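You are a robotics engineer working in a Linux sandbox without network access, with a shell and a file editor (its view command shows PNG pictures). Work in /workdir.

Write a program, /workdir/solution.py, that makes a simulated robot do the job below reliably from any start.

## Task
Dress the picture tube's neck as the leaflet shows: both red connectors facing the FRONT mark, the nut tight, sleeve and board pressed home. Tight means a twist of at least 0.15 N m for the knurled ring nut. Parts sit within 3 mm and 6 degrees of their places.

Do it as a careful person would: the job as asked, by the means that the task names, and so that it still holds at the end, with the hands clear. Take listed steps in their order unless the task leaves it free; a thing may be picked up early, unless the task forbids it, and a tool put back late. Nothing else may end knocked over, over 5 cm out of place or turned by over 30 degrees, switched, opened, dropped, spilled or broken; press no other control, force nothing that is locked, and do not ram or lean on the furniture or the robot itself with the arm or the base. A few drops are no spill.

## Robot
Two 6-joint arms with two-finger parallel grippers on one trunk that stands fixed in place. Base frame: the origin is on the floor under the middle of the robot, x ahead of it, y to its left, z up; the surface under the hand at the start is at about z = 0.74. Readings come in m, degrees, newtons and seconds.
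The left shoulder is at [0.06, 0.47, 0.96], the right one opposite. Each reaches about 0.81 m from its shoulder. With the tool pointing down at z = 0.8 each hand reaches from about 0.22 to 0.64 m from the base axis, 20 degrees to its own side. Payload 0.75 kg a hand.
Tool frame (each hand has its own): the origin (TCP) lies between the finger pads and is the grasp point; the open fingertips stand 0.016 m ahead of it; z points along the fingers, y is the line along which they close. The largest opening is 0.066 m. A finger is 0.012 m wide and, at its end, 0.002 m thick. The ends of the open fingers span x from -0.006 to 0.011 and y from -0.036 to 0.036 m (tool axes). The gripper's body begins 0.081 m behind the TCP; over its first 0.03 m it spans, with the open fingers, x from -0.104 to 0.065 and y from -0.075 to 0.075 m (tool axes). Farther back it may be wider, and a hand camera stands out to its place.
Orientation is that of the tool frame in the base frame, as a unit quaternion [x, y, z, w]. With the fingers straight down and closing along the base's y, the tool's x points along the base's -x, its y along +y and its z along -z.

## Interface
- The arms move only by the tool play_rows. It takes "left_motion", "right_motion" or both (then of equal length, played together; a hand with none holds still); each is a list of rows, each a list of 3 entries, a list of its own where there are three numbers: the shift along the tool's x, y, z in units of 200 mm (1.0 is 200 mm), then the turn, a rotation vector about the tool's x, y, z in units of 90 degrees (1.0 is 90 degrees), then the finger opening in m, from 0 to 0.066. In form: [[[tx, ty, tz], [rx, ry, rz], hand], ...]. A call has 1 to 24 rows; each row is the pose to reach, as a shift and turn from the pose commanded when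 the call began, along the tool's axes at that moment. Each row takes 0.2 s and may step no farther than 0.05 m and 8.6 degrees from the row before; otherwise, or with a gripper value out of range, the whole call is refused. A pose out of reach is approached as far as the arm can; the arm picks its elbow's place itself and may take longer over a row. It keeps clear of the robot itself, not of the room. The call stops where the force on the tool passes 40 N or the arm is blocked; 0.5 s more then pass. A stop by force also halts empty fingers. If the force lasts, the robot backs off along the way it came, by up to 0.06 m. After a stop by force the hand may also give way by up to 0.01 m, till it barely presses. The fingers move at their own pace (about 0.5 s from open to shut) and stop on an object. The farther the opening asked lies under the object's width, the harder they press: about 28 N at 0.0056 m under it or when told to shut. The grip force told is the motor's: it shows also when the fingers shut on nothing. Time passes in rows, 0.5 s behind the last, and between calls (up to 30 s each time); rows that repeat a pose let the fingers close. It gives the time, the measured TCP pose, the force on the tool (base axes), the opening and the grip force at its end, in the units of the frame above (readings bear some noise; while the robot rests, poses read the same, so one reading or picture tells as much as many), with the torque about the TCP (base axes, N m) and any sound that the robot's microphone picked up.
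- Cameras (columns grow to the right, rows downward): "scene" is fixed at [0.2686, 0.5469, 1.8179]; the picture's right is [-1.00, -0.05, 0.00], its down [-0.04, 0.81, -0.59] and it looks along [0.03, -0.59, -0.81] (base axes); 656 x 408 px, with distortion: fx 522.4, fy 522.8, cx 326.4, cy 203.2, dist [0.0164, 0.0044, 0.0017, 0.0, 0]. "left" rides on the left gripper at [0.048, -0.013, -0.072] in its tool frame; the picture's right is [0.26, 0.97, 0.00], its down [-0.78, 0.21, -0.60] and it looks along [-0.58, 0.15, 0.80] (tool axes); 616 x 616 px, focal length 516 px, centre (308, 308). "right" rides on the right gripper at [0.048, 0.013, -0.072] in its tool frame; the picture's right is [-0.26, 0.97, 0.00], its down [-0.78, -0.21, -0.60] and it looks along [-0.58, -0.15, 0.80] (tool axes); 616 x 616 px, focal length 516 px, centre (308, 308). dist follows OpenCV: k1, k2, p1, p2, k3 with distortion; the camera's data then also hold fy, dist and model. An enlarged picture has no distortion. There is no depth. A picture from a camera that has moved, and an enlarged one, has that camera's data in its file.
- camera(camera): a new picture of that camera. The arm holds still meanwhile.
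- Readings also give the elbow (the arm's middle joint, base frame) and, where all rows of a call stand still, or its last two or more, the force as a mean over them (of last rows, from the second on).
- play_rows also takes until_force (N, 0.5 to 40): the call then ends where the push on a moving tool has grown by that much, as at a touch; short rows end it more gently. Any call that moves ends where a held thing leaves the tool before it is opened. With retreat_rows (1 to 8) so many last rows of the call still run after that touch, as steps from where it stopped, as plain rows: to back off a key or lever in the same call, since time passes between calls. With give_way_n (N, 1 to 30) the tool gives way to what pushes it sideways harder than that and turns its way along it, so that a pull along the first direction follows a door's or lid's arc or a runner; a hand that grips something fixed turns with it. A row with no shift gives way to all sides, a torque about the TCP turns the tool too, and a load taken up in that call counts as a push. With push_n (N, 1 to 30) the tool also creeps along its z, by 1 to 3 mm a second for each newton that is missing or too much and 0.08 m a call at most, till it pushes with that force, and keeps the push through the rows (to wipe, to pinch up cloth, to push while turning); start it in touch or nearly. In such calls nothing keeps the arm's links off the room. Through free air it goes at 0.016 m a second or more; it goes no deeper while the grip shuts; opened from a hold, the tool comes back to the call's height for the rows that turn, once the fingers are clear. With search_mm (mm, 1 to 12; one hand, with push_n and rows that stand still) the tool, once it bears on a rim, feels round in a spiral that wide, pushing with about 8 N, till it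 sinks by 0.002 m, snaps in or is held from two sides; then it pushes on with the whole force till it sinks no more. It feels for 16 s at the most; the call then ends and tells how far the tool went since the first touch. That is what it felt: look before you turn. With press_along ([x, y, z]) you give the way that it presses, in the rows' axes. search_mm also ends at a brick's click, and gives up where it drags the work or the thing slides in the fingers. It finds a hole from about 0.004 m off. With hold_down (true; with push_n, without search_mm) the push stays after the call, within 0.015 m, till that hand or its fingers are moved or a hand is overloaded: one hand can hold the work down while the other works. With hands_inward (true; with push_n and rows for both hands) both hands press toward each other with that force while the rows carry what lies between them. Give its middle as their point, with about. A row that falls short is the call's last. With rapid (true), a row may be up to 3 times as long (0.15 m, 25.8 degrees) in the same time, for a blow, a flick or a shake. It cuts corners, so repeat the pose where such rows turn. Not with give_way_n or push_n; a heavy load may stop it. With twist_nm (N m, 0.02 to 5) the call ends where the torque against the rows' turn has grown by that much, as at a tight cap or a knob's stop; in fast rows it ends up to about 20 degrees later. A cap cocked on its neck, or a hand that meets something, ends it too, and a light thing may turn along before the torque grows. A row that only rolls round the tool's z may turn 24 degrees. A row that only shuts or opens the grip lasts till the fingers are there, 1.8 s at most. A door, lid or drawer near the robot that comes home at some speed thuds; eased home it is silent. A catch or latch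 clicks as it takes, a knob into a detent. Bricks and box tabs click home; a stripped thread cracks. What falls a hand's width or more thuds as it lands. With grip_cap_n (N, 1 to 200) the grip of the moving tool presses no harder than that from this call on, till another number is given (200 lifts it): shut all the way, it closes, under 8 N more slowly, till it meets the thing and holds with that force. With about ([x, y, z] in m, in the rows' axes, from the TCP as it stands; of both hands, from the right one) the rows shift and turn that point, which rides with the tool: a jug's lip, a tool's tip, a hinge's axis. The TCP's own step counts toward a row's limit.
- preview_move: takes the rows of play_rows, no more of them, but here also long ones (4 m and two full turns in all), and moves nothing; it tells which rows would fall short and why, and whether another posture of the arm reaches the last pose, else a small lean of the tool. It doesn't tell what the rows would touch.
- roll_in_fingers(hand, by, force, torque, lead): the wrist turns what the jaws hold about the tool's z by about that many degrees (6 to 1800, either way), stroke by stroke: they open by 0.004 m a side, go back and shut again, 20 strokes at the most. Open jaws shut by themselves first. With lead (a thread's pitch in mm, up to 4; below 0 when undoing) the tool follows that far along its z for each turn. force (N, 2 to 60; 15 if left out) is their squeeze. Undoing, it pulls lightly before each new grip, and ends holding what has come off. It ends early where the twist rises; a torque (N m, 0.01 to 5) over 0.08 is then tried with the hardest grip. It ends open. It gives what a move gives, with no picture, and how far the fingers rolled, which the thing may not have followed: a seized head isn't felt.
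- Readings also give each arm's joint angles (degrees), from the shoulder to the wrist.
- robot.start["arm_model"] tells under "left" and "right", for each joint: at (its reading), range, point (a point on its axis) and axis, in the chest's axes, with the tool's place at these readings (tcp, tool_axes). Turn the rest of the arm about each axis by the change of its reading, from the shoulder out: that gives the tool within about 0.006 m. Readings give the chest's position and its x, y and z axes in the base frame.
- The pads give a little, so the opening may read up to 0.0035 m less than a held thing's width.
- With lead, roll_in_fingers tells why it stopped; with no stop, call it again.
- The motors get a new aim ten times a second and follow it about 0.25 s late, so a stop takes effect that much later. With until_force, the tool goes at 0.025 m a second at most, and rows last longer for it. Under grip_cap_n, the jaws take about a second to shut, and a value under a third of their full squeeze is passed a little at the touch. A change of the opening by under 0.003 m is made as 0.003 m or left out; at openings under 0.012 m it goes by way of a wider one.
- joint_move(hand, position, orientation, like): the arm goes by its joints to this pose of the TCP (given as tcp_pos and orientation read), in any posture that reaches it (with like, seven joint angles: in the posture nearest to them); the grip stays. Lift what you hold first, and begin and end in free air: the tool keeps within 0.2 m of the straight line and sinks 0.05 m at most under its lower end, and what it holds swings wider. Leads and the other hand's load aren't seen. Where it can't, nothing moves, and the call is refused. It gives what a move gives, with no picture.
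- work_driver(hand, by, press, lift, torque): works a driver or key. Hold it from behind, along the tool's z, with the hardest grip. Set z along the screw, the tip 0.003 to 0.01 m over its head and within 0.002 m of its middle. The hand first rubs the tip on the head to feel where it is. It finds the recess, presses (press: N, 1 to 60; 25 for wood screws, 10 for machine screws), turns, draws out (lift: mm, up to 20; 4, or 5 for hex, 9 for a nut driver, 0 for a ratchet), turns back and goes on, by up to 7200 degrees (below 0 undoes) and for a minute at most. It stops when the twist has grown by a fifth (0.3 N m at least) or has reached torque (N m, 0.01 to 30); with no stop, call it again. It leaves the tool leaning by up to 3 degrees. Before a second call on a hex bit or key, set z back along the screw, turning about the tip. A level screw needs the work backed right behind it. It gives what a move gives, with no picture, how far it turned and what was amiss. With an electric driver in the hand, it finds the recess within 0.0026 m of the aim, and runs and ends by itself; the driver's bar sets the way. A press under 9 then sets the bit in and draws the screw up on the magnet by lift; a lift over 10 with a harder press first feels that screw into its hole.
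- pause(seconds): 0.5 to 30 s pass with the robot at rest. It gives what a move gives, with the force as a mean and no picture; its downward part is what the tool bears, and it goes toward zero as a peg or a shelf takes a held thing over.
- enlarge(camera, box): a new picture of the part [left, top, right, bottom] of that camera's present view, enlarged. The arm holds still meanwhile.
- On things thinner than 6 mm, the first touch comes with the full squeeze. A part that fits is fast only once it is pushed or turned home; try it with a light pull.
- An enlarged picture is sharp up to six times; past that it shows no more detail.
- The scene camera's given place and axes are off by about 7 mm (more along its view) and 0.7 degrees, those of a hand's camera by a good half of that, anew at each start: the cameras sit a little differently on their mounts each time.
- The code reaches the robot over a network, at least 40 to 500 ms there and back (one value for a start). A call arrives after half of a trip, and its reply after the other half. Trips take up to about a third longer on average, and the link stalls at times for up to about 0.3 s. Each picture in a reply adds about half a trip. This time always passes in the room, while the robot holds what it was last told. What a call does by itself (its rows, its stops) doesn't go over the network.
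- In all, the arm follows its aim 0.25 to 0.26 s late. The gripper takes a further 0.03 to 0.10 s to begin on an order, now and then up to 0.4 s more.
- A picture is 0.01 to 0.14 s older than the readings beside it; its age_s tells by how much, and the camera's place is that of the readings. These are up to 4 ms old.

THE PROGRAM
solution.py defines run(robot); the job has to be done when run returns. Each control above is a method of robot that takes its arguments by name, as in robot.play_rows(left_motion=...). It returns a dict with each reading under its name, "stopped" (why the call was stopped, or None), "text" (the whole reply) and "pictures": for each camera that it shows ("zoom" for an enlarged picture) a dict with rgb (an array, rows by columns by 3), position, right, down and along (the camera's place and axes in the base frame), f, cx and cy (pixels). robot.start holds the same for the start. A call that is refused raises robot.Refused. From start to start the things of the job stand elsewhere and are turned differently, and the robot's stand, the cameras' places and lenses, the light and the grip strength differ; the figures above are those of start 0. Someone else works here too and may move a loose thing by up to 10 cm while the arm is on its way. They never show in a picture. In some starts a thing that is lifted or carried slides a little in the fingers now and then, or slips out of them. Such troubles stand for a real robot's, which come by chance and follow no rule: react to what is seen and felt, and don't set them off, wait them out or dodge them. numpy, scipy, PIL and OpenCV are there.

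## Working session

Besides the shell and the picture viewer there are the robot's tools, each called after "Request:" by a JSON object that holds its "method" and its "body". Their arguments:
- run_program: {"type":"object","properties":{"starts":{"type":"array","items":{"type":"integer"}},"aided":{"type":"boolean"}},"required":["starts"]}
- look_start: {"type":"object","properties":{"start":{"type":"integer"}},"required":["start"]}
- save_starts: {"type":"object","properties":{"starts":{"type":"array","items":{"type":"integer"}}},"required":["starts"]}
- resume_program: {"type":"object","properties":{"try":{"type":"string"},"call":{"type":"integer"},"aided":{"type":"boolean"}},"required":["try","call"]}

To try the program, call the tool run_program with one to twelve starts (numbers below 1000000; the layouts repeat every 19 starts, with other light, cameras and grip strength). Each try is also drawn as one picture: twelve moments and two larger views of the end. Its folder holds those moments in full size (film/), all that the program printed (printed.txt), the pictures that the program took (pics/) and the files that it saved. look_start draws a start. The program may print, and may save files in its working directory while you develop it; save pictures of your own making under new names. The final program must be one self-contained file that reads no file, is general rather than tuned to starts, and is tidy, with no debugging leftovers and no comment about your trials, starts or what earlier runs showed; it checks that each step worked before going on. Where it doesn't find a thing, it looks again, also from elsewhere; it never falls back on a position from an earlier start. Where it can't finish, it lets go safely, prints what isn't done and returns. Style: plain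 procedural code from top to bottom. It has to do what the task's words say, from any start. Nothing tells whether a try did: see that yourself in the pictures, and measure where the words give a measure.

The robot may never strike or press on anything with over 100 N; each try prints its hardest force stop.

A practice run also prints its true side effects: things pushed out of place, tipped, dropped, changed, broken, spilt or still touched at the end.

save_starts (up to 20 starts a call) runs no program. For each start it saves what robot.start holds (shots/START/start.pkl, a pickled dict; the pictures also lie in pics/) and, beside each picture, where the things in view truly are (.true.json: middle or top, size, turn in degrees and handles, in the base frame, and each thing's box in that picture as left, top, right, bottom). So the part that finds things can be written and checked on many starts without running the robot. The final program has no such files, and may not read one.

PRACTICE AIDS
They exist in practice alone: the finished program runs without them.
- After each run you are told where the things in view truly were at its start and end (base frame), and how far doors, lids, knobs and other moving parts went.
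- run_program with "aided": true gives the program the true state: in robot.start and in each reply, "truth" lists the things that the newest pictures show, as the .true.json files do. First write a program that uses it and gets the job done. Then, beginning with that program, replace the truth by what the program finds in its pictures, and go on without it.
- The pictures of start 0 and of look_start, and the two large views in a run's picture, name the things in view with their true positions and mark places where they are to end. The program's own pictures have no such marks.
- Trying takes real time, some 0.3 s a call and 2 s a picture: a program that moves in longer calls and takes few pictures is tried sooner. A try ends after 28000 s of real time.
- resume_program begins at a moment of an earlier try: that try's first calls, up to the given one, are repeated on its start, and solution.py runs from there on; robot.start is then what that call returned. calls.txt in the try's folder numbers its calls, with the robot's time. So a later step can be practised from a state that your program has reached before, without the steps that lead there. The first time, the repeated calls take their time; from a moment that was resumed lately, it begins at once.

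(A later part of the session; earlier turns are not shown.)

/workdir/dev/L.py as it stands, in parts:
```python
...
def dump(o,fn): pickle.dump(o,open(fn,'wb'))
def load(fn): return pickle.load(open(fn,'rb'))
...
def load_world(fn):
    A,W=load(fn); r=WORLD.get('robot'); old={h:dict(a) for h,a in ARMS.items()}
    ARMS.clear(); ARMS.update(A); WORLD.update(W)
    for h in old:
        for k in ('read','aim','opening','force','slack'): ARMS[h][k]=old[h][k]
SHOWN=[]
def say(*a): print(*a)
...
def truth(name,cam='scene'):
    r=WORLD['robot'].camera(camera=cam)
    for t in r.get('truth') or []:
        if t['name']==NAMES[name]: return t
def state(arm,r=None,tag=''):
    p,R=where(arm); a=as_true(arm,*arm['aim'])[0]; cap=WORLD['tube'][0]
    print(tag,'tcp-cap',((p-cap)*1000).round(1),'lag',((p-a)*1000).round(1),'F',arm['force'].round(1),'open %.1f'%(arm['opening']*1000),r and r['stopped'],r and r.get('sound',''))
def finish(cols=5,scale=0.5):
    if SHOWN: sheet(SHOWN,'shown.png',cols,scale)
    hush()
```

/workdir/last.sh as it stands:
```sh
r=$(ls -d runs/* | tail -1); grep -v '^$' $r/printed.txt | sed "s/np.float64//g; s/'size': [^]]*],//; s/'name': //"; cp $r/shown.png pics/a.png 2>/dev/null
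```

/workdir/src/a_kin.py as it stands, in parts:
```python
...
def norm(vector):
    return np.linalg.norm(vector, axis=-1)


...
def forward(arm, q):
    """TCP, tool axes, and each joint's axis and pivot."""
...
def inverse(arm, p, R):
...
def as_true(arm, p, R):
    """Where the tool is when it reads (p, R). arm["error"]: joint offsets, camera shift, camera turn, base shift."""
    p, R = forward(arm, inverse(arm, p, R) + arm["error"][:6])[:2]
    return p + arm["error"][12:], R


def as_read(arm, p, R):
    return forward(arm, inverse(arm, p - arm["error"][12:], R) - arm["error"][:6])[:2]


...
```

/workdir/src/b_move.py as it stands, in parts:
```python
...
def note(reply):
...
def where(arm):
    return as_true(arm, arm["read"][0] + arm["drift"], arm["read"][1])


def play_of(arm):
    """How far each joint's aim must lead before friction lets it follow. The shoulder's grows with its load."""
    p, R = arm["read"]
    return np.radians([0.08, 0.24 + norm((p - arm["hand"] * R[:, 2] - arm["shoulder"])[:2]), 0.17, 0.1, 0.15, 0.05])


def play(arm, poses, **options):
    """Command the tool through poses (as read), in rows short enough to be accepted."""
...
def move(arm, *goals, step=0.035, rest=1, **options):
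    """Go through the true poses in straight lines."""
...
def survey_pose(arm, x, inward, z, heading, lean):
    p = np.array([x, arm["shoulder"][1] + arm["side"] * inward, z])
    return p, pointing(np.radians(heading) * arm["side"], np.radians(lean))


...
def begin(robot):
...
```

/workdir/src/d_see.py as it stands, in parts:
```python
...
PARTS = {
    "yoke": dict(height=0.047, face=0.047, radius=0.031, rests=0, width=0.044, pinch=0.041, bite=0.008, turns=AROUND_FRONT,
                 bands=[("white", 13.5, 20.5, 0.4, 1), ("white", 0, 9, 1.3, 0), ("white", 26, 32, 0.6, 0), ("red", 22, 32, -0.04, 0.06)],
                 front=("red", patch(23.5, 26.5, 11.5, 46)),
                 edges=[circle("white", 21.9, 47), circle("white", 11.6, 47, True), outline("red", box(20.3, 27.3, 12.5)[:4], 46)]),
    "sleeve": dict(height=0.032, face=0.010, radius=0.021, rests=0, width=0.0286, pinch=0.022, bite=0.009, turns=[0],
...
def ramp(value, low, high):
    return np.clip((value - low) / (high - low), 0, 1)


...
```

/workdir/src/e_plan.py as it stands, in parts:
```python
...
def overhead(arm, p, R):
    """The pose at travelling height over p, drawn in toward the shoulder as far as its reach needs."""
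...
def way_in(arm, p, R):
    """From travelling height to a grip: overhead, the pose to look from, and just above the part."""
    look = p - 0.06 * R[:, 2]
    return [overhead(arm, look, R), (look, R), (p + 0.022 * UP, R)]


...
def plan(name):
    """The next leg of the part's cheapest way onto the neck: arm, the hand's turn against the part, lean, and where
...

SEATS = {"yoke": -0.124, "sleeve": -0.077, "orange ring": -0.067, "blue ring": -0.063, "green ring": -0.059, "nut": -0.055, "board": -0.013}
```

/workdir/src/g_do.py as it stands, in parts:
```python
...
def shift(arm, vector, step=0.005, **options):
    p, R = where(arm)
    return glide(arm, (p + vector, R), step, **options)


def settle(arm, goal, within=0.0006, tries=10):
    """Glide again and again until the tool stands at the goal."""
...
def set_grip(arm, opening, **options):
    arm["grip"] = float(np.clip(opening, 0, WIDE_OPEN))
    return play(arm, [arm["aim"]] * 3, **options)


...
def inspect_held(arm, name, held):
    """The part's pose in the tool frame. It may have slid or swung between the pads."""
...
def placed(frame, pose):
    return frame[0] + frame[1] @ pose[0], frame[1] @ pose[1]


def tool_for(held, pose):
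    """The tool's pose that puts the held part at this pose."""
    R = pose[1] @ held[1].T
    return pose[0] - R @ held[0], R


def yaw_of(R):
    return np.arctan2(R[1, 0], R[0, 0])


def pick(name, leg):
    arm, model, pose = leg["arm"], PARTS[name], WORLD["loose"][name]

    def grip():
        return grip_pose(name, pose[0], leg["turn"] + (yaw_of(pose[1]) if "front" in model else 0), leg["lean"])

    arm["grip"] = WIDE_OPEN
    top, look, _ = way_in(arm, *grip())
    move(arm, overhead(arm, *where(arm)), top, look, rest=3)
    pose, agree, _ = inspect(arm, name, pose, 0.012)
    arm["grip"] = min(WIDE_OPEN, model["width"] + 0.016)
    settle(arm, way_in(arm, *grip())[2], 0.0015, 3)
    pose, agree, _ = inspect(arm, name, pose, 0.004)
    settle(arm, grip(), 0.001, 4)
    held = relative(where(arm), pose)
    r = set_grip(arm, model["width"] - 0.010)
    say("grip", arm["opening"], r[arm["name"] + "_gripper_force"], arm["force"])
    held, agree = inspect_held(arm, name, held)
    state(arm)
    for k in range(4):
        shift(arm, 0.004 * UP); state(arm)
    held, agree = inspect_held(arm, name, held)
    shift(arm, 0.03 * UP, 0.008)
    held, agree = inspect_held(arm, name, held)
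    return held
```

View /workdir/pics/a.png

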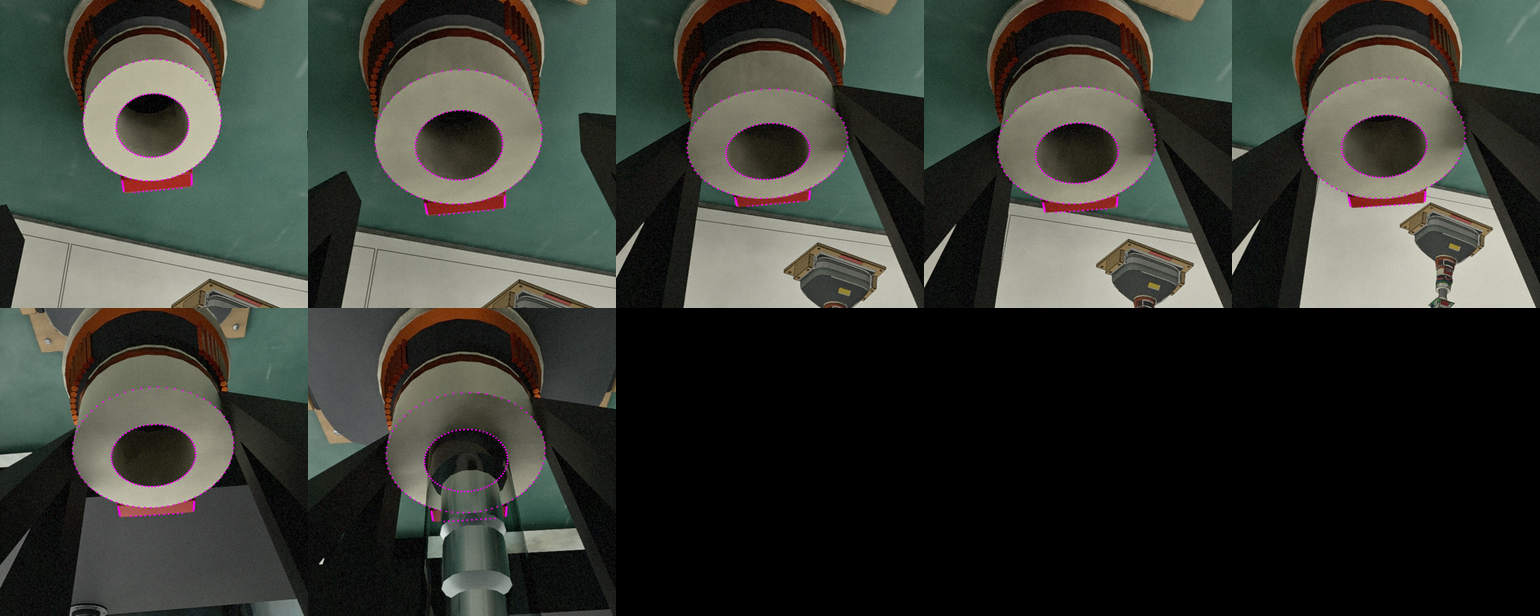

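```bash
cd /workdir; python - <<'E'
s=open('src/g_do.py').read()
i=s.index('''    state(arm)
    for k in range(4):''')
s=s[:i]+'''    heave(arm, model.get("heave", 0.7))
    held, agree = inspect_held(arm, name, held)
    return held


def heave(arm, extra, height=0.035):
    """Lift straight up. The shoulder gets a head start, or the other joints would drag the load first."""
    joints = inverse(arm, *arm["aim"])
    joints[1] -= arm["slack"][1] + (1 + extra) * play_of(arm)[1]
    play(arm, [forward(arm, joints)[:2]])
    state(arm, tag="heaved")
    shift(arm, height * UP, 0.012)
    state(arm, tag="lifted")


def lower(arm, depth, push, step=0.004):
    """Go down by the depth at most, or till the tool pushes that many newtons harder. Then ease off.
    Returns the height reached and whether it met something."""
    floor, base, met = where(arm)[0][2] - depth, None, False
    for _ in range(int((depth + 0.001 * push) / step) + 6):
        left = where(arm)[0][2] - floor
        if met or left < 0.0007:
            break
        if base is None or arm["force"][2] < base + 2:
            lead = where(arm)[0][2] - as_true(arm, *arm["aim"])[0][2]
        r = shift(arm, -min(step, max(left, 0.002)) * UP)
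        state(arm, r, "lower")
        base = min(arm["force"][2], 3) if base is None else base
        met = arm["force"][2] > base + push
    height, (p, R) = where(arm)[0][2], as_true(arm, *arm["aim"])
    if base is not None and height - p[2] > lead + 0.002:
        r = play(arm, [as_read(arm, np.r_[p[:2], height - lead], R)] * 2)
        state(arm, r, "eased")
    return height, met


def let_go(arm, name, wider=0.012):
    r = set_grip(arm, PARTS[name]["width"] + wider)
    state(arm, r, "open")
    p, R = where(arm)
    heave(arm, 0.3, 0.03)
    move(arm, overhead(arm, *where(arm)))


def set_down(arm, name, held, spot, axes):
    goal = tool_for(held, (spot + 0.006 * UP, axes))
    move(arm, overhead(arm, *where(arm)), *way_in(arm, *goal))
    held, agree = inspect_held(arm, name, held)
    settle(arm, tool_for(held, (spot + 0.006 * UP, axes)), 0.002, 3)
    lower(arm, 0.012, 4, 0.003)
    WORLD["loose"][name] = np.r_[placed(where(arm), held)[0][:2], WORLD["table"]], axes
    let_go(arm, name)


def facing(name, held, end):
    """The axes at which the held part is to end. For a round part, end is the hand's heading."""
    return end if "front" in PARTS[name] else end @ rz(-yaw_of(held[1].T @ ry(np.pi)))


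def fetch(name):
    while True:
        leg = plan(name)
        arm = leg["arm"]
        say("leg", name, arm["name"], "lean %.0f turn %.0f cost %.0f" % (np.degrees(leg["lean"]), np.degrees(leg["turn"]), leg["cost"]), leg["spot"])
        for other in ARMS.values():
            if other is not arm:
                move(other, survey_pose(other, *PARKED))
        held = pick(name, leg)
        axes = facing(name, held, leg["end"])
        if leg["spot"] is None:
            del WORLD["loose"][name]
            return arm, held, axes
        set_down(arm, name, held, leg["spot"], axes)


def over_neck(arm, name, held, axes):
    cap = WORLD["tube"][0]
    goal = tool_for(held, (cap + 0.02 * UP, axes))
    move(arm, overhead(arm, *where(arm)), overhead(arm, *goal), goal)
    held, agree = inspect_held(arm, name, held)
    settle(arm, tool_for(held, (cap + 0.005 * UP, axes)))
    return held
'''
open('src/g_do.py','w').write(s)
s=open('src/d_see.py').read()
s=s.replace('pinch=0.041, bite=0.008,','pinch=0.041, bite=0.008, heave=1.6,')
open('src/d_see.py','w').write(s)
s=open('src/e_plan.py').read()
s=s.replace('"yoke": -0.124, "sleeve": -0.077, "orange ring": -0.067, "blue ring": -0.063, "green ring": -0.059, "nut": -0.055','"yoke": -0.113, "sleeve": -0.066, "orange ring": -0.056, "blue ring": -0.052, "green ring": -0.048, "nut": -0.044')
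open('src/e_plan.py','w').write(s)
E
cat > solution.py <<'E'
import sys; sys.path.insert(0,'/workdir/dev')
from L import *
def run(robot):
    begin(robot); load_world('/workdir/dev/w21.pkl')
    cap,axes=WORLD['tube']
    try:
      for name in ['yoke','sleeve']:
        arm,held,axes=fetch(name)
        held=over_neck(arm,name,held,axes)
        print(truth(name))
        if name=='yoke':
            for k in range(3): shift(arm,-0.036*UP)
            h,met=lower(arm,0.02,8)
        else:
            h,met=lower(arm,0.09,25)
        print('bottom',((placed(where(arm),held)[0]-cap)*1000).round(1),met)
        inspect_held(arm,name,held)
        print(truth(name))
        let_go(arm,name)
        print(truth(name))
    finally: finish(6,0.45)
E
```

```text
(no output)
```

Request:
{"method": "run_program", "body": {"starts": [21], "aided": true}}

```text
start 21: the program ran to its end; ended at 181 s after 115 calls; force stops 0; side effects: none; picture: runs/021_start21/film.png
truly, at the start (base frame, m): deflection yoke middle [0.529, -0.083, 0.763], turned 114.0 degrees; purity ring middle [0.542, -0.504, 0.76], turned -51.0 degrees; four-pole ring middle [0.487, -0.381, 0.76], turned -86.0 degrees; six-pole ring middle [0.514, -0.443, 0.76], turned -61.0 degrees; magnet sleeve middle [0.441, 0.066, 0.756], turned -76.0 degrees; knurled ring nut middle [0.383, -0.359, 0.745], turned -124.0 degrees; neck board middle [0.355, 0.025, 0.754], turned -116.0 degrees
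truly, at the end (base frame, m): deflection yoke middle [0.409, -0.16, 0.856], turned -89.0 degrees; purity ring middle [0.542, -0.504, 0.76], turned -51.0 degrees; four-pole ring middle [0.487, -0.381, 0.76], turned -86.0 degrees; six-pole ring middle [0.514, -0.443, 0.76], turned -61.0 degrees; magnet sleeve middle [0.408, -0.16, 0.896], turned -75.0 degrees; knurled ring nut middle [0.383, -0.359, 0.745], turned -124.0 degrees; neck board middle [0.355, 0.025, 0.754], turned -116.0 degrees; leaflet middle [0.723, -0.093, 0.873], turned -91.0 degrees; peg board middle [0.517, -0.441, 0.752], turned -66.0 degrees
```

```bash
cd /workdir; sh last.sh
```

```text
leg yoke right lean 14 turn 10 cost 26 None
  inspect yoke moved [ 1.3  0.8 -0. ] [-0.   0.   0.2] votes 0.98 agree 0.94
   settle [ 3.1 -0.3  4.4] [ 0.3 -0.5  0.1]
   settle [-2.4 -0.3 -1.8] [-0.2  0.1  0.1]
   settle [ 0.7 -0.6  2.5] [-0.1  0.2 -0. ]
  inspect yoke moved [ 0.2 -0.1 -0.1] [-0.   0.   0.6] votes 0.98 agree 0.93
   settle [ 1.   0.4 -3. ] [ 0.1 -0.4 -0.1]
   settle [-0.3  1.   1.6] [ 0.4  0.  -0.2]
   settle [1.4 1.  4.6] [-0.1 -0.1  0.3]
   settle [-0.6 -0.2 -1. ] [ 0.1  0.1 -0.1]
grip 0.0425 28.7 [-1.2 -1.6  0.7]
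  held yoke [11.3  0.4 48.6] moved [0.6 0.1 0. ] [0.1 0.5 0.7] agree 0.88
heaved tcp-cap [ 120.8   77.7 -148.7] lag [ -6.   -2.8 -23.3] F [ 1.8  2.5 -5.8] open 42.5 None None
lifted tcp-cap [ 120.5   77.4 -115.4] lag [ -4.9  -2.7 -24.9] F [ 0.7  0.5 -6.1] open 42.5 None None
  held yoke [11.5  0.5 48.6] moved [ 0.1  0.1 -0. ] [-0.   0.1  0.3] agree 0.76
  held yoke [10.9  0.4 48.9] moved [-0.6 -0.1  0.3] [ 0.1 -0.6  0.1] agree 0.66
   settle [-0.4 -0.1  0. ] [-0.2  0.5 -0.2]
{'deflection yoke', 'centre': [0.409, -0.16, 0.975],  'yaw': -89.0, 'tilt': 1, 'foot_top_z': [0.951, 0.999]}
lower tcp-cap [  0.7   0.4 -52.7] lag [1.5 1.9 5.1] F [1.  0.3 0.9] open 42.5 None 
lower tcp-cap [  1.    0.5 -56.8] lag [1.9 2.  5. ] F [1.1 0.9 0.4] open 42.5 None 
lower tcp-cap [  0.   -0.1 -62.1] lag [0.9 1.4 3.7] F [ 0.1 -0.9  0.1] open 42.5 None 
lower tcp-cap [  0.7   0.2 -63.3] lag [1.7 1.8 6.5] F [2.  0.8 8.5] open 42.5 None 
lower tcp-cap [  1.2   0.4 -63.7] lag [ 2.2  2.  10.1] F [ 0.4 -0.7 15.2] open 42.5 None 
eased tcp-cap [  1.1   0.4 -63.6] lag [2.1 2.  3.8] F [1.2 0.2 7.7] open 42.5 None 
bottom [   0.5    0.3 -113.7] True
  held yoke [10.2  0.6 48.7] moved [-0.7  0.2 -0.1] [ 0.  -1.   0.9] agree 0.28
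{'deflection yoke', 'centre': [0.409, -0.16, 0.856],  'yaw': -89.0, 'tilt': 0, 'foot_top_z': [0.833, 0.88]}
open tcp-cap [  1.1  -0.3 -64. ] lag [2.1 1.3 3.5] F [0.9 0.3 1.5] open 55.8 None 
heaved tcp-cap [  0.7  -0.6 -64. ] lag [ 0.3 -0.1 -6.8] F [ 2.7  1.7 -1.1] open 55.8 None None
lifted tcp-cap [ -2.   -2.6 -39.5] lag [ -2.4  -1.3 -12.2] F [ 0.4 -0.2 -2.8] open 55.8 None None
{'deflection yoke', 'centre': [0.409, -0.16, 0.856],  'yaw': -89.0, 'tilt': 0, 'foot_top_z': [0.833, 0.88]}
leg sleeve left lean 7 turn 0 cost 32 [0.26   0.     0.7397]
  inspect sleeve moved [-0.1 -3.9  1.6] [-0.  0.  0.] votes 0.96 agree 0.82
   settle [ 2.3 -1.6  0.3] [-0.2  0.  -0.2]
   settle [ 0.1 -2.   1.9] [-0.1 -0.1 -0.2]
   settle [-1.  -0.7 -0.7] [-0.2 -0.1 -0.2]
  inspect sleeve moved [ 0.   0.  -0.8] [-0.  0. -0.] votes 0.84 agree 0.81
   settle [-2.   1.5 -1.9] [0.4 0.1 0.2]
   settle [-0.3 -0.1  1.6] [0.1 0.1 0.2]
grip 0.0269 26.9 [ 1.5 -1.4  1.3]
  held sleeve [ 2.7 -0.7 27.6] moved [-0.2 -0.6  0.4] [ 0.1  0.4 -0. ] agree 0.71
heaved tcp-cap [  29.9  224.8 -177.5] lag [ -3.9   4.2 -15.7] F [ 1.   0.1 -2.6] open 26.9 None None
lifted tcp-cap [  30.3  223.9 -141.5] lag [ -2.8   3.5 -16.3] F [-0.9  0.1 -2.4] open 26.9 None None
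  held sleeve [ 2.7 -0.7 27.7] moved [-0.  0.  0.] [-0.  0.  0.] agree 0.71
  held sleeve [ 2.7 -0.6 27.7] moved [0.  0.  0.1] [-0.   0.1  0. ] agree 0.63
   settle [-1.1 -1.2 -0.5] [ 0.2  0.4 -0.1]
lower tcp-cap [-146.2  159.1 -174.1] lag [ 4.  -2.5  6.4] F [ 0.7 -0.9  1.6] open 26.9 None 
lower tcp-cap [-146.6  160.  -176.6] lag [ 3.6 -1.6  6.9] F [-0.7  3.6  6.2] open 26.9 None 
open tcp-cap [-146.3  159.4 -177.7] lag [ 3.9 -2.2  5.8] F [ 1.  -0.4  1.7] open 40.2 None 
heaved tcp-cap [-147.3  160.2 -177.7] lag [  0.5   3.9 -10. ] F [ 0.   1.1 -1.4] open 40.2 None None
lifted tcp-cap [-147.7  161.8 -150. ] lag [ -0.6   5.5 -13.9] F [ 0.6  0.  -2.6] open 40.2 None None
leg sleeve right lean 7 turn 150 cost 4 None
  inspect sleeve moved [-0.5 -0.   0.2] [-0. -0. -0.] votes 0.74 agree 0.57
   settle [-1.9  2.  -0.5] [-0.3  0.   0.3]
   settle [1.7 2.3 1.4] [ 0.6 -0.4 -0.1]
   settle [-1.4 -2.   0.1] [-0.3  0.3  0.2]
  inspect sleeve moved [-0.4 -0.  -0.2] [-0. -0. -0.] votes 0.48 agree 0.59
   settle [1.  1.5 0.5] [ 0.2 -0.2  0.4]
   settle [1.  1.2 1. ] [ 0.2 -0.2 -0.4]
   settle [-0.3 -1.  -0.2] [-0.2  0.2 -0.3]
   settle [ 0.4 -1.1 -0.2] [-0.1 -0.1  0.4]
grip 0.0273 28.6 [0.  1.7 0.1]
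  held sleeve [ 4.2  0.3 29. ] moved [ 0.5 -0.4  0.1] [-0.2  0.4  0. ] agree 0.55
heaved tcp-cap [-147.6  162.7 -174.5] lag [ -0.9  -2.  -12.1] F [ 2.3  5.2 -2.8] open 27.3 None None
lifted tcp-cap [-147.7  160.6 -140.8] lag [ -2.   -4.8 -14.8] F [-0.1  0.  -3.1] open 27.3 None None
  held sleeve [ 4.2  0.4 29.1] moved [-0.   0.1  0. ] [-0.2 -0.   0. ] agree 0.64
  held sleeve [ 4.2  0.4 28.9] moved [ 0.  -0.  -0.2] [ 0.1 -0.2 -0. ] agree 0.64
   settle [-0.3  0.3 -0.9] [ 0.2 -0.   0.1]
{'magnet sleeve', 'centre': [0.409, -0.16, 0.967],  'yaw': -75.0, 'tilt': 0, 'foot_top_z': [0.951, 0.983]}
lower tcp-cap [ 1.  -0.6 30.3] lag [-0.6  2.   3.9] F [ 0.5 -0.1  2.1] open 27.3 None 
lower tcp-cap [ 1.1 -0.6 27.6] lag [-0.5  2.   5.2] F [0.1 0.9 2.6] open 27.3 None 
lower tcp-cap [ 1.1 -0.6 23.8] lag [-0.4  2.1  5.4] F [0.4 0.7 2. ] open 27.3 None 
lower tcp-cap [ 0.5 -1.2 19.7] lag [-1.   1.5  5.3] F [0.2 0.5 2.1] open 27.3 None 
lower tcp-cap [ 0.5 -1.  15.6] lag [-0.9  1.8  5.2] F [0.7 0.8 2.5] open 27.3 None 
lower tcp-cap [ 0.6 -0.  11.2] lag [-0.8  2.8  4.7] F [-0.3 -0.1  3.4] open 27.3 None 
lower tcp-cap [ 0.4 -0.1  7. ] lag [-1.   2.7  4.5] F [-0.4 -0.1  1.9] open 27.3 None 
lower tcp-cap [ 0.2 -0.7  2.4] lag [-1.1  2.2  3.9] F [-0.8 -0.1  2. ] open 27.3 None 
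lower tcp-cap [ 0.5 -0.2 -1.4] lag [-0.8  2.7  4.1] F [-0.2  0.5  1.5] open 27.3 None 
lower tcp-cap [ 0.6 -0.1 -5. ] lag [-0.6  2.8  4.5] F [-0.4  1.   1.9] open 27.3 None 
lower tcp-cap [ 0.5 -0.  -9.3] lag [-0.7  3.   4.2] F [-0.5 -0.2  2.5] open 27.3 None 
lower tcp-cap [  0.5  -0.  -12.5] lag [-0.7  3.   5. ] F [-0.7  0.4  1.9] open 27.3 None 
lower tcp-cap [ -0.2  -0.8 -16.6] lag [-1.3  2.2  4.8] F [1.4 0.7 1.8] open 27.3 None 
lower tcp-cap [  0.3  -0.5 -20.8] lag [-0.8  2.5  4.6] F [0.4 0.1 1.9] open 27.3 None 
lower tcp-cap [ -0.1  -0.8 -24.4] lag [-1.1  2.3  5. ] F [0.  0.7 3. ] open 27.3 None 
lower tcp-cap [  0.1  -0.5 -28.3] lag [-0.9  2.6  5.1] F [1.3 0.8 1.7] open 27.3 None 
lower tcp-cap [  0.6  -0.6 -32.1] lag [-0.4  2.5  5.3] F [1.1 0.2 1.7] open 27.3 None 
lower tcp-cap [  0.7  -0.1 -35.3] lag [-0.2  3.1  6.1] F [-1.  -0.6  4.8] open 27.3 None 
lower tcp-cap [  0.3  -0.4 -36.3] lag [-0.6  2.8  9.1] F [-2.4 -1.8 12.5] open 27.3 None 
lower tcp-cap [  0.4  -0.4 -36.4] lag [-0.4  2.9 12.9] F [-4.5 -2.8 18.4] open 27.3 None 
lower tcp-cap [  0.5  -0.4 -36.6] lag [-0.2  2.9 16.7] F [-8.  -5.6 23.4] open 27.3 None 
lower tcp-cap [  0.7  -0.4 -36.7] lag [ 0.1  3.  20.6] F [-11.2  -8.5  28.3] open 27.3 None 
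eased tcp-cap [  0.2  -0.4 -36.5] lag [-0.4  3.   5.5] F [-2.8 -0.6  2.3] open 27.3 None 
bottom [ -0.1  -0.  -65.8] True
  held sleeve [ 4.7  0.2 29.4] moved [ 0.5 -0.2  0.5] [ 0.  4. -0.] agree 0.45
{'magnet sleeve', 'centre': [0.408, -0.16, 0.896],  'yaw': -75.0, 'tilt': 0, 'foot_top_z': [0.88, 0.912]}
open tcp-cap [  0.4  -0.6 -36.5] lag [-0.2  2.8  5.5] F [-1.1 -0.5 -1. ] open 40.2 None 
heaved tcp-cap [  0.8  -1.1 -36.5] lag [-0.1  2.   2.1] F [0.1 0.3 0.1] open 40.2 None None
lifted tcp-cap [ -0.9  -3.4 -20.2] lag [ -1.8  -0.5 -11.5] F [ 0.1  1.  -2.7] open 40.2 None None
{'magnet sleeve', 'centre': [0.408, -0.16, 0.896],  'yaw': -75.0, 'tilt': 0, 'foot_top_z': [0.88, 0.912]}
```

View /workdir/pics/a.png

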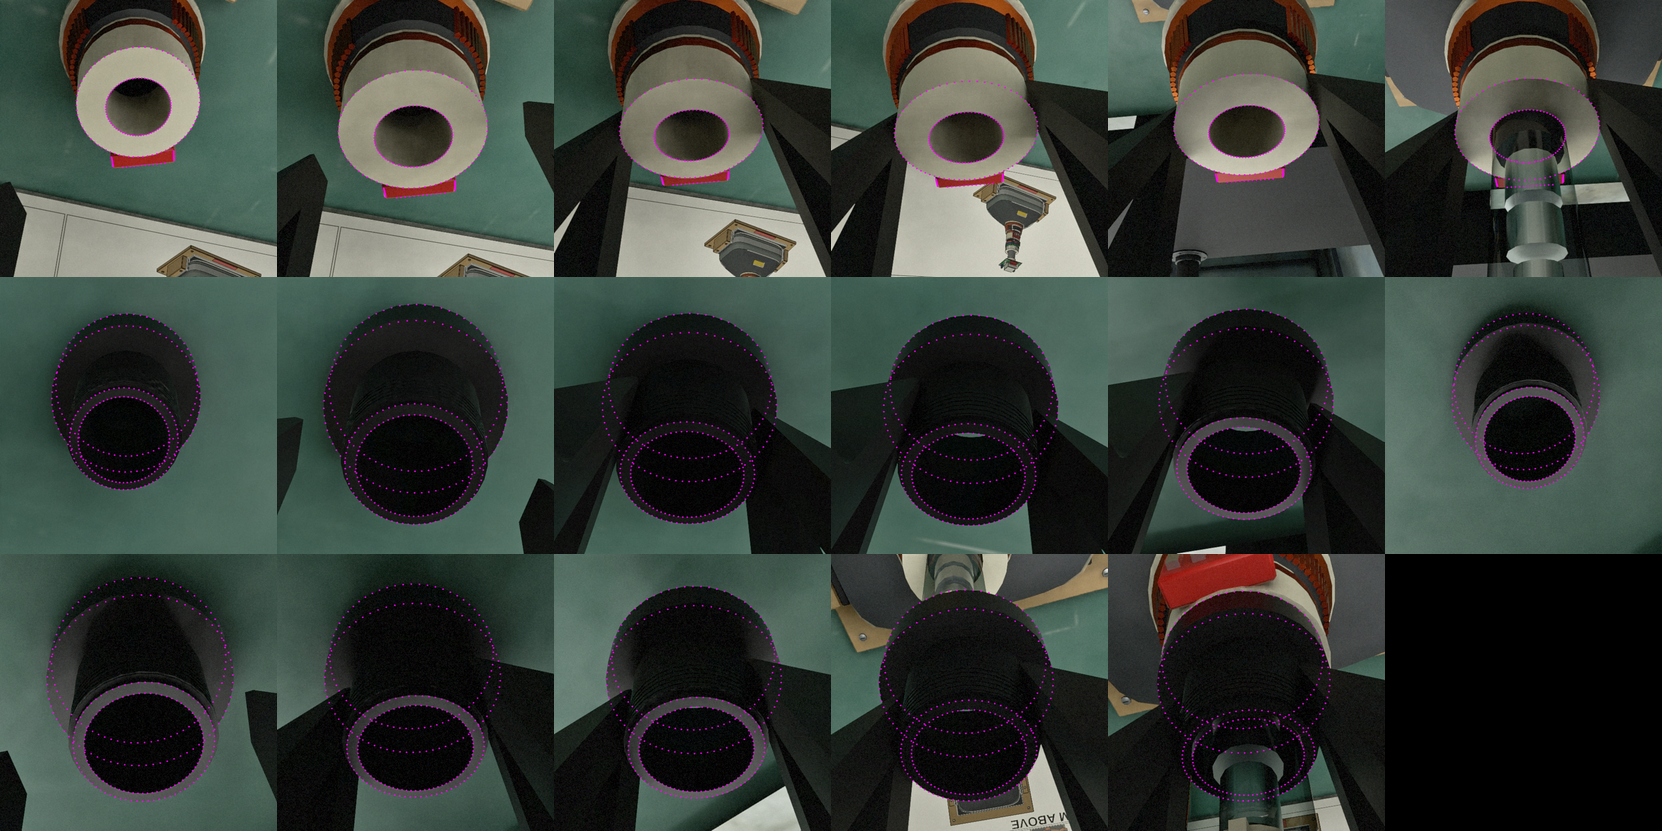

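```bash
cd /workdir; tail -3 runs/021_start21/calls.txt; python - <<'E'
s=open('src/g_do.py').read()
s=s.replace('''        r = shift(arm, -min(step, max(left, 0.002)) * UP)
''','''        aside = arm["force"] * [1, 1, 0]
        r = shift(arm, aside * 0.0003 * ramp(norm(aside), 2.5, 6) - min(step, max(left, 0.002)) * UP)
''')
s=s.replace('''    height, (p, R) = where(arm)[0][2], as_true(arm, *arm["aim"])
    if base is not None and height - p[2] > lead + 0.002:
        r = play(arm, [as_read(arm, np.r_[p[:2], height - lead], R)] * 2)
        state(arm, r, "eased")
    return height, met
''','''    reached, (p, R) = where(arm)[0], as_true(arm, *arm["aim"])
    if base is not None and reached[2] - p[2] > lead[2] + 0.002:
        r = play(arm, [as_read(arm, reached - lead, R)] * 2)
        arm["slack"] = slack
        state(arm, r, "eased")
    return reached[2], met
''')
s=s.replace('''lead = where(arm)[0][2] - as_true(arm, *arm["aim"])[0][2]''','''lead, slack = where(arm)[0] - as_true(arm, *arm["aim"])[0], arm["slack"]''')
open('src/g_do.py','w').write(s)
E
cat >> dev/L.py <<'E'
def state(arm,r=None,tag=''):
    p,R=where(arm); a=as_true(arm,*arm['aim'])[0]; cap=WORLD['tube'][0]
    extra=[l for l in r['text'].split('\n') if not l.startswith(('time','left','right','chest'))] if r else ''
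    print(tag,((p-cap)*1000).round(1),'lag',((p-a)*1000).round(1),'F',arm['force'].round(0),'o %.1f'%(arm['opening']*1000),extra or '')
def checkpoint(tag):
    r=note(WORLD['robot'].pause(seconds=0.5)); print('CHECKPOINT',tag,r['time'])
    W={k:v for k,v in WORLD.items() if k not in('robot','close')}; W['pictures']=[{k:v for k,v in p.items() if k not in('looks','spots','matches')} for p in W['pictures']]
    dump((ARMS,W),'/workdir/dev/ck_%s.pkl'%tag)
def restore(robot,tag):
    A,W=load('/workdir/dev/ck_%s.pkl'%tag); ARMS.clear(); ARMS.update(A); WORLD.clear(); WORLD.update(W); WORLD['robot']=robot
QUIET=set()
def say(*a):
    if a[0].strip() not in QUIET: print(*a)
E
cat > solution.py <<'E'
import sys; sys.path.insert(0,'/workdir/dev')
from L import *
def run(robot):
    begin(robot); load_world('/workdir/dev/w21.pkl'); QUIET.add('settle')
    cap,axes=WORLD['tube']
    try:
      for name in list(PARTS)[:6]:
        arm,held,axes=fetch(name)
        held=over_neck(arm,name,held,axes)
        if name=='yoke':
            for k in range(3): shift(arm,-0.036*UP)
            h,met=lower(arm,0.02,8)
        elif name=='sleeve':
            shift(arm,-0.06*UP)
            h,met=lower(arm,0.09,25); SHOWN.clear(); print('=====')
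        else:
            settle(arm,tool_for(held,(cap-0.030*UP,axes))); print(truth(name))
            if name=='nut': 
                WORLD['held']=held; checkpoint('nut')
            h,met=lower(arm,0.03,5,0.003)
        print('bottom',((placed(where(arm),held)[0]-cap)*1000).round(1),met)
        inspect_held(arm,name,held)
        print(truth(name))
        let_go(arm,name)
        print(truth(name))
    finally: finish(6,0.45)
E
```

```text
113 178.7 s play_rows
114 180.2 s play_rows
115 180.4 s camera
```

Request:
{"method": "run_program", "body": {"starts": [21], "aided": true}}

```text
start 21: the program ran to its end; ended at 362 s after 253 calls; force stops 1, the hardest at 48 N; side effects: none; picture: runs/022_start21/film.png
truly, at the start (base frame, m): deflection yoke middle [0.529, -0.083, 0.763], turned 114.0 degrees; purity ring middle [0.542, -0.504, 0.76], turned -51.0 degrees; four-pole ring middle [0.487, -0.381, 0.76], turned -86.0 degrees; six-pole ring middle [0.514, -0.443, 0.76], turned -61.0 degrees; magnet sleeve middle [0.441, 0.066, 0.756], turned -76.0 degrees; knurled ring nut middle [0.383, -0.359, 0.745], turned -124.0 degrees; neck board middle [0.355, 0.025, 0.754], turned -116.0 degrees
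truly, at the end (base frame, m): deflection yoke middle [0.409, -0.16, 0.856], turned -90.0 degrees; purity ring middle [0.404, -0.162, 0.891], turned -76.0 degrees; four-pole ring middle [0.405, -0.16, 0.895], turned -78.0 degrees; six-pole ring middle [0.405, -0.16, 0.899], turned -90.0 degrees; magnet sleeve middle [0.408, -0.16, 0.896], turned -49.0 degrees; knurled ring nut middle [0.408, -0.16, 0.911], turned -124.0 degrees; neck board middle [0.355, 0.025, 0.754], turned -116.0 degrees; leaflet middle [0.723, -0.093, 0.873], turned -91.0 degrees; peg board middle [0.518, -0.441, 0.752], turned -66.0 degrees
```

```bash
cd /workdir; sh last.sh | sed -n '/=====/,$p'; sh last.sh | sed '/=====/,$d' | tail -8
```

```text
=====
bottom [  2.3  -0.1 -21.6] True
  held sleeve [ 3.9  0.3 25.7] moved [ 1.8  0.  -2.8] [ 1.3  1.  -0.2] agree 0.56
{'magnet sleeve', 'centre': [0.409, -0.16, 0.941],  'yaw': -74.0, 'tilt': 7, 'foot_top_z': [0.922, 0.961]}
open [ 0.1 -0.8  7.2] lag [-0.3  1.1  0.7] F [-2. -2.  0.] o 40.2 ['stops so far: 1, the hardest at 48 N']
heaved [-1.  -1.7  8.8] lag [ -1.4   0.1 -10.4] F [ 0.  2. -2.] o 40.2 
lifted [-0.4 -2.1 40.1] lag [ -0.1  -0.5 -10.9] F [ 2.  1. -2.] o 40.2 
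{'magnet sleeve', 'centre': [0.408, -0.16, 0.897],  'yaw': -49.0, 'tilt': 0, 'foot_top_z': [0.881, 0.913]}
leg orange ring right lean 0 turn 200 cost 16 None
  inspect orange ring moved [ 3.4 -0.6 -0.2] [-0.   0.  -2.8] votes 1.00 agree 0.82
  inspect orange ring moved [ 0.1  0.1 -0.1] [-0.   0.  -2.1] votes 1.00 agree 0.78
grip 0.0417 32.9 [ 2.8 -0.9  0.1]
  held orange ring [-0.1  0.2 14.1] moved [-0.2  0.4  1.3] [ 0.3 -0.9 -2.7] agree 0.63
heaved [ 140.1 -340.9 -169.7] lag [ -3.4   5.8 -13.1] F [ 6.  0. -2.] o 41.7 
lifted [ 137.4 -341.3 -136.7] lag [ -5.1   5.3 -15.8] F [-0. -0. -3.] o 41.7 
  held orange ring [ 0.5  0.1 13.1] moved [ 0.6 -0.1 -1. ] [-0.8  1.4  0.7] agree 0.57
  held orange ring [ 0.4  0.1 13.3] moved [-0.1 -0.   0.1] [ 0.3  0.  -0.1] agree 0.55
{'purity ring', 'centre': [0.404, -0.159, 0.919],  'yaw': -90.0, 'tilt': 1, 'foot_top_z': [0.916, 0.921]}
lower [  2.4   1.2 -18.2] lag [2.4 1.1 1.4] F [2. 2. 0.] o 41.7 ['stops so far: 1, the hardest at 48 N']
lower [  1.7   1.  -21.5] lag [1.8 1.  3.2] F [-1. -1.  1.] o 41.7 ['stops so far: 1, the hardest at 48 N']
lower [  1.7   0.9 -22.2] lag [1.9 0.9 5.5] F [ 0. -0.  4.] o 41.7 ['stops so far: 1, the hardest at 48 N']
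lower [  1.6   0.8 -23.6] lag [1.8 0.9 7.1] F [-2. -1. 10.] o 41.7 ['heard: snap', 'stops so far: 1, the hardest at 48 N']
eased [  1.5   0.7 -23.5] lag [1.7 0.9 3.3] F [-3. -2.  5.] o 41.7 ['stops so far: 1, the hardest at 48 N']
bottom [  1.3   0.7 -36.8] True
  held orange ring [ 0.8  0.2 12.9] moved [ 0.4  0.1 -0.4] [-0.1  2.1 -1.4] agree 0.37
{'purity ring', 'centre': [0.405, -0.159, 0.913],  'yaw': -89.0, 'tilt': 0, 'foot_top_z': [0.91, 0.915]}
open [  2.3   1.  -23.4] lag [2.5 1.3 3.4] F [ 1. -0.  1.] o 55.8 ['stops so far: 1, the hardest at 48 N']
heaved [  1.8   0.6 -23.4] lag [ 1.3  0.2 -9.8] F [ 2.  3. -2.] o 55.8 
lifted [ 0.2 -0.4  7.5] lag [  0.1  -1.  -10.7] F [ 1.  1. -3.] o 55.8 
{'purity ring', 'centre': [0.405, -0.159, 0.909],  'yaw': -88.0, 'tilt': 18, 'foot_top_z': [0.898, 0.921]}
leg blue ring right lean 0 turn 160 cost 18 None
  inspect blue ring moved [ 2.2 -1.  -0.2] [-0.   0.  -1.3] votes 1.00 agree 0.76
  inspect blue ring moved [ 0.  -0.1  0. ] [ 0.   0.  -0.1] votes 1.00 agree 0.77
grip 0.0421 27.3 [-2.9 -0.6  1.5]
  held blue ring [ 0.1  0.2 13.3] moved [ 0.1  0.2 -0.2] [0.1 0.4 0. ] agree 0.63
heaved [  85.7 -221.  -173. ] lag [ -4.4   3.4 -10.4] F [ 3.  1. -3.] o 42.1 
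lifted [  84.9 -222.6 -139.1] lag [ -4.5   2.4 -12. ] F [ 1.  0. -4.] o 42.1 
  held blue ring [-0.1  0.2 13.4] moved [-0.1 -0.   0.1] [ 0.1 -0.2 -0. ] agree 0.56
  held blue ring [-1.2  0.1 15.4] moved [-1.2 -0.1  1.9] [-0.5 -2.6  0.2] agree 0.57
{'four-pole ring', 'centre': [0.403, -0.159, 0.92],  'yaw': -90.0, 'tilt': 2, 'foot_top_z': [0.917, 0.923]}
lower [  0.3   0.5 -18.1] lag [-1.5  0.2  1.7] F [-5. -4.  1.] o 42.1 ['stops so far: 1, the hardest at 48 N']
lower [  0.6  -0.1 -20.7] lag [ 1.4  0.9 -5.1] F [5. 4. 0.] o 42.1 ['stops so far: 1, the hardest at 48 N']
lower [  1.1   0.  -22.8] lag [ 0.2 -1.4  4.6] F [-5. -5.  4.] o 42.1 ['stops so far: 1, the hardest at 48 N']
lower [  1.1  -0.2 -22.7] lag [ 2.1  0.7 -2.2] F [4. 3. 5.] o 42.1 ['stops so far: 1, the hardest at 48 N']
lower [  1.3  -0.4 -23.1] lag [ 2.3  1.  11.9] F [-5. -6. 13.] o 41.7 ['stops so far: 1, the hardest at 48 N']
eased [ -0.2  -1.3 -19.1] lag [-0.1 -0.1 -1.2] F [-3. -3. -1.] o 41.7 ['stops so far: 1, the hardest at 48 N']
bottom [  0.3  -1.6 -34.6] True
  held blue ring [ 0.1  0.4 12.9] moved [ 1.3  0.3 -2.5] [0.4 1.  0.1] agree 0.34
{'four-pole ring', 'centre': [0.403, -0.161, 0.916],  'yaw': -90.0, 'tilt': 2, 'foot_top_z': [0.913, 0.92]}
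open [  0.2  -0.7 -18.8] lag [ 0.3  0.5 -0.9] F [1. 1. 1.] o 55.8 ['stops so far: 1, the hardest at 48 N']
heaved [ -0.   -0.6 -18.4] lag [-0.1  0.5 -3.4] F [-3. -3. -1.] o 55.8 
lifted [-1.3 -1.6  4.4] lag [ -1.6  -0.5 -12.3] F [ 0.  2. -3.] o 55.8 
{'four-pole ring', 'centre': [0.404, -0.161, 0.907],  'yaw': -83.0, 'tilt': 23, 'foot_top_z': [0.892, 0.922]}
leg green ring right lean 0 turn 180 cost 8 None
  inspect green ring moved [ 4.1 -0.5 -0.2] [-0.   0.  -0.9] votes 1.00 agree 0.82
  inspect green ring moved [-0.  -0.2 -0.1] [-0.   0.   0.1] votes 0.93 agree 0.82
grip 0.0429 29.6 [ 1.2 -0.3  4.2]
  held green ring [-0.3  0.2 13.4] moved [-0.2  0.7  0.1] [-0.1  0.2  0.1] agree 0.63
heaved [ 110.  -280.8 -173.8] lag [ -3.3   4.5 -11.2] F [ 5. -0. -3.] o 42.9 
lifted [ 108.1 -281.4 -139.7] lag [ -6.6   3.9 -13.5] F [ 0.  0. -4.] o 42.9 
  held green ring [-0.5  0.1 13.5] moved [-0.1 -0.   0.1] [-0.1  0.   0.1] agree 0.59
  held green ring [-0.4  0.2 13.3] moved [ 0.1  0.  -0.2] [ 0.1  0.4 -0.8] agree 0.55
{'six-pole ring', 'centre': [0.404, -0.161, 0.918],  'yaw': -90.0, 'tilt': 1, 'foot_top_z': [0.915, 0.92]}
lower [ -1.3  -0.8 -20.7] lag [1.3 1.  5.1] F [-1. -0.  2.] o 42.9 ['stops so far: 1, the hardest at 48 N']
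lower [ -0.7  -0.3 -22.2] lag [1.9 1.5 6.6] F [1. 1. 3.] o 42.9 ['stops so far: 1, the hardest at 48 N']
lower [ -0.8  -0.4 -26.1] lag [1.8 1.5 5.7] F [0. 1. 1.] o 42.9 ['stops so far: 1, the hardest at 48 N']
lower [ -0.4   0.1 -28.6] lag [2.2 2.  6.1] F [0. 0. 2.] o 42.9 ['stops so far: 1, the hardest at 48 N']
lower [  0.1  -0.  -32.1] lag [2.7 2.  5.6] F [1. 0. 1.] o 42.9 ['stops so far: 1, the hardest at 48 N']
lower [  0.1   0.2 -32.5] lag [2.7 2.3 8.2] F [-2. -1.  5.] o 42.9 ['stops so far: 1, the hardest at 48 N']
lower [  0.    0.6 -33.2] lag [ 2.6  2.7 10.5] F [-2. -2. 13.] o 42.9 ['stops so far: 1, the hardest at 48 N']
eased [  0.    0.5 -33.1] lag [2.7 1.9 5.7] F [-1. -1.  7.] o 42.9 ['stops so far: 1, the hardest at 48 N']
bottom [  0.5   0.6 -46.4] True
  held green ring [-0.2  0.2 13.2] moved [ 0.1  0.  -0.1] [ 0.  -0.3  3.1] agree 0.32
{'six-pole ring', 'centre': [0.405, -0.16, 0.902],  'yaw': -90.0, 'tilt': 1, 'foot_top_z': [0.9, 0.904]}
open [ -0.2  -0.  -33.4] lag [2.5 1.4 5.5] F [1. 0. 2.] o 55.8 ['stops so far: 1, the hardest at 48 N']
heaved [ -0.4  -0.1 -33.4] lag [ 1.3  0.4 -7.7] F [ 5.  3. -1.] o 55.8 
lifted [-2.  -1.3 -5.6] lag [ -0.2  -1.  -11.5] F [ 0.  1. -2.] o 55.8 
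{'six-pole ring', 'centre': [0.405, -0.16, 0.899],  'yaw': -90.0, 'tilt': 0, 'foot_top_z': [0.897, 0.901]}
leg nut right lean 0 turn 0 cost 0 None
  inspect nut moved [ 1.9 -1.1 -0.5] [-0.  0.  0.] votes 0.99 agree 0.92
  inspect nut moved [ 0.  -0.1 -0.1] [-0.  0. -0.] votes 0.94 agree 0.91
grip 0.0398 29.4 [-0.1  0.8  4. ]
  held nut [-0.5  0.1 18.3] moved [-0.3 -0.1 -0.4] [0.  0.2 0. ] agree 0.78
heaved [ -26.  -200.3 -187.9] lag [-2.   3.5 -5.8] F [ 1.  0. -4.] o 39.8 
lifted [ -26.3 -201.  -152.6] lag [-3.8  2.6 -6.4] F [-0.  0. -3.] o 39.8 
  held nut [-0.5  0.1 18.2] moved [ 0.  0. -0.] [ 0.1 -0.   0. ] agree 0.74
  held nut [-0.5  0.1 18.2] moved [-0.  0. -0.] [-0.  0.  0.] agree 0.58
{'knurled ring nut', 'centre': [0.408, -0.16, 0.921],  'yaw': -124.0, 'tilt': 0, 'foot_top_z': [0.916, 0.927]}
CHECKPOINT nut 349.1
lower [ -0.4  -0.8 -15.1] lag [1.1 1.1 5.5] F [1. 0. 1.] o 39.8 ['stops so far: 1, the hardest at 48 N']
lower [ -0.3  -0.6 -17.9] lag [1.2 1.4 5.7] F [0. 0. 2.] o 39.8 ['stops so far: 1, the hardest at 48 N']
lower [ -0.3  -0.6 -21. ] lag [1.2 1.4 5.6] F [0. 0. 2.] o 39.8 ['stops so far: 1, the hardest at 48 N']
lower [  0.   -0.7 -23.2] lag [1.6 1.3 6.4] F [2. 1. 6.] o 39.8 ['stops so far: 1, the hardest at 48 N']
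lower [  0.2  -0.6 -23.3] lag [1.8 1.4 9.3] F [ 1. -0. 14.] o 39.8 ['stops so far: 1, the hardest at 48 N']
eased [  0.1  -0.7 -23.3] lag [1.1 1.3 5.6] F [-2. -1.  6.] o 39.8 ['stops so far: 1, the hardest at 48 N']
bottom [  0.7  -0.5 -41.5] True
  held nut [-0.6  0.1 18.2] moved [-0.1  0.  -0. ] [ 0.1  0.  -0. ] agree 0.40
{'knurled ring nut', 'centre': [0.408, -0.16, 0.911],  'yaw': -124.0, 'tilt': 0, 'foot_top_z': [0.905, 0.917]}
open [ -0.2  -0.4 -24.8] lag [0.8 1.6 4.1] F [-3. -2.  1.] o 52.6 ['stops so far: 1, the hardest at 48 N']
heaved [ -0.4  -0.6 -24.8] lag [-0.2  0.7 -9. ] F [ 3.  3. -2.] o 52.6 
lifted [-1.6 -1.7  5.5] lag [ -1.3  -0.3 -10.4] F [ 0.  1. -2.] o 52.6 
{'knurled ring nut', 'centre': [0.408, -0.16, 0.911],  'yaw': -124.0, 'tilt': 0, 'foot_top_z': [0.906, 0.917]}
lower [ 0.7 -0.8  8.2] lag [-0.2  0.4  4.1] F [-1. -1.  5.] o 27.3 ['stops so far: 1, the hardest at 48 N']
lower [ 0.9 -0.8  8.1] lag [0.  0.4 8. ] F [-4. -2. 12.] o 27.3 ['stops so far: 1, the hardest at 48 N']
lower [ 0.7 -0.9  7.9] lag [ 0.9  0.2 11.8] F [-5. -5. 17.] o 27.3 ['stops so far: 1, the hardest at 48 N']
lower [ 0.6 -1.3  7.8] lag [2.2 1.  6.5] F [-1. -0. 10.] o 27.3 ['stops so far: 1, the hardest at 48 N']
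lower [ 0.4 -1.3  7. ] lag [ 2.4  1.4 19.6] F [-6. -6. 23.] o 27.3 ['stops so far: 1, the hardest at 48 N']
lower [-0.  -1.6  6.9] lag [ 3.7  2.5 12.5] F [-2. -1. 14.] o 27.3 ['stops so far: 1, the hardest at 48 N']
lower [ 0.1 -1.6  6.7] lag [ 4.3  3.  26.5] F [-8. -6. 28.] o 27.3 ['stops so far: 1, the hardest at 48 N']
eased [-0.  -0.9  6.9] lag [-0.4  0.9  0.4] F [-3. -2. -4.] o 27.3 ['stops so far: 1, the hardest at 48 N']
```

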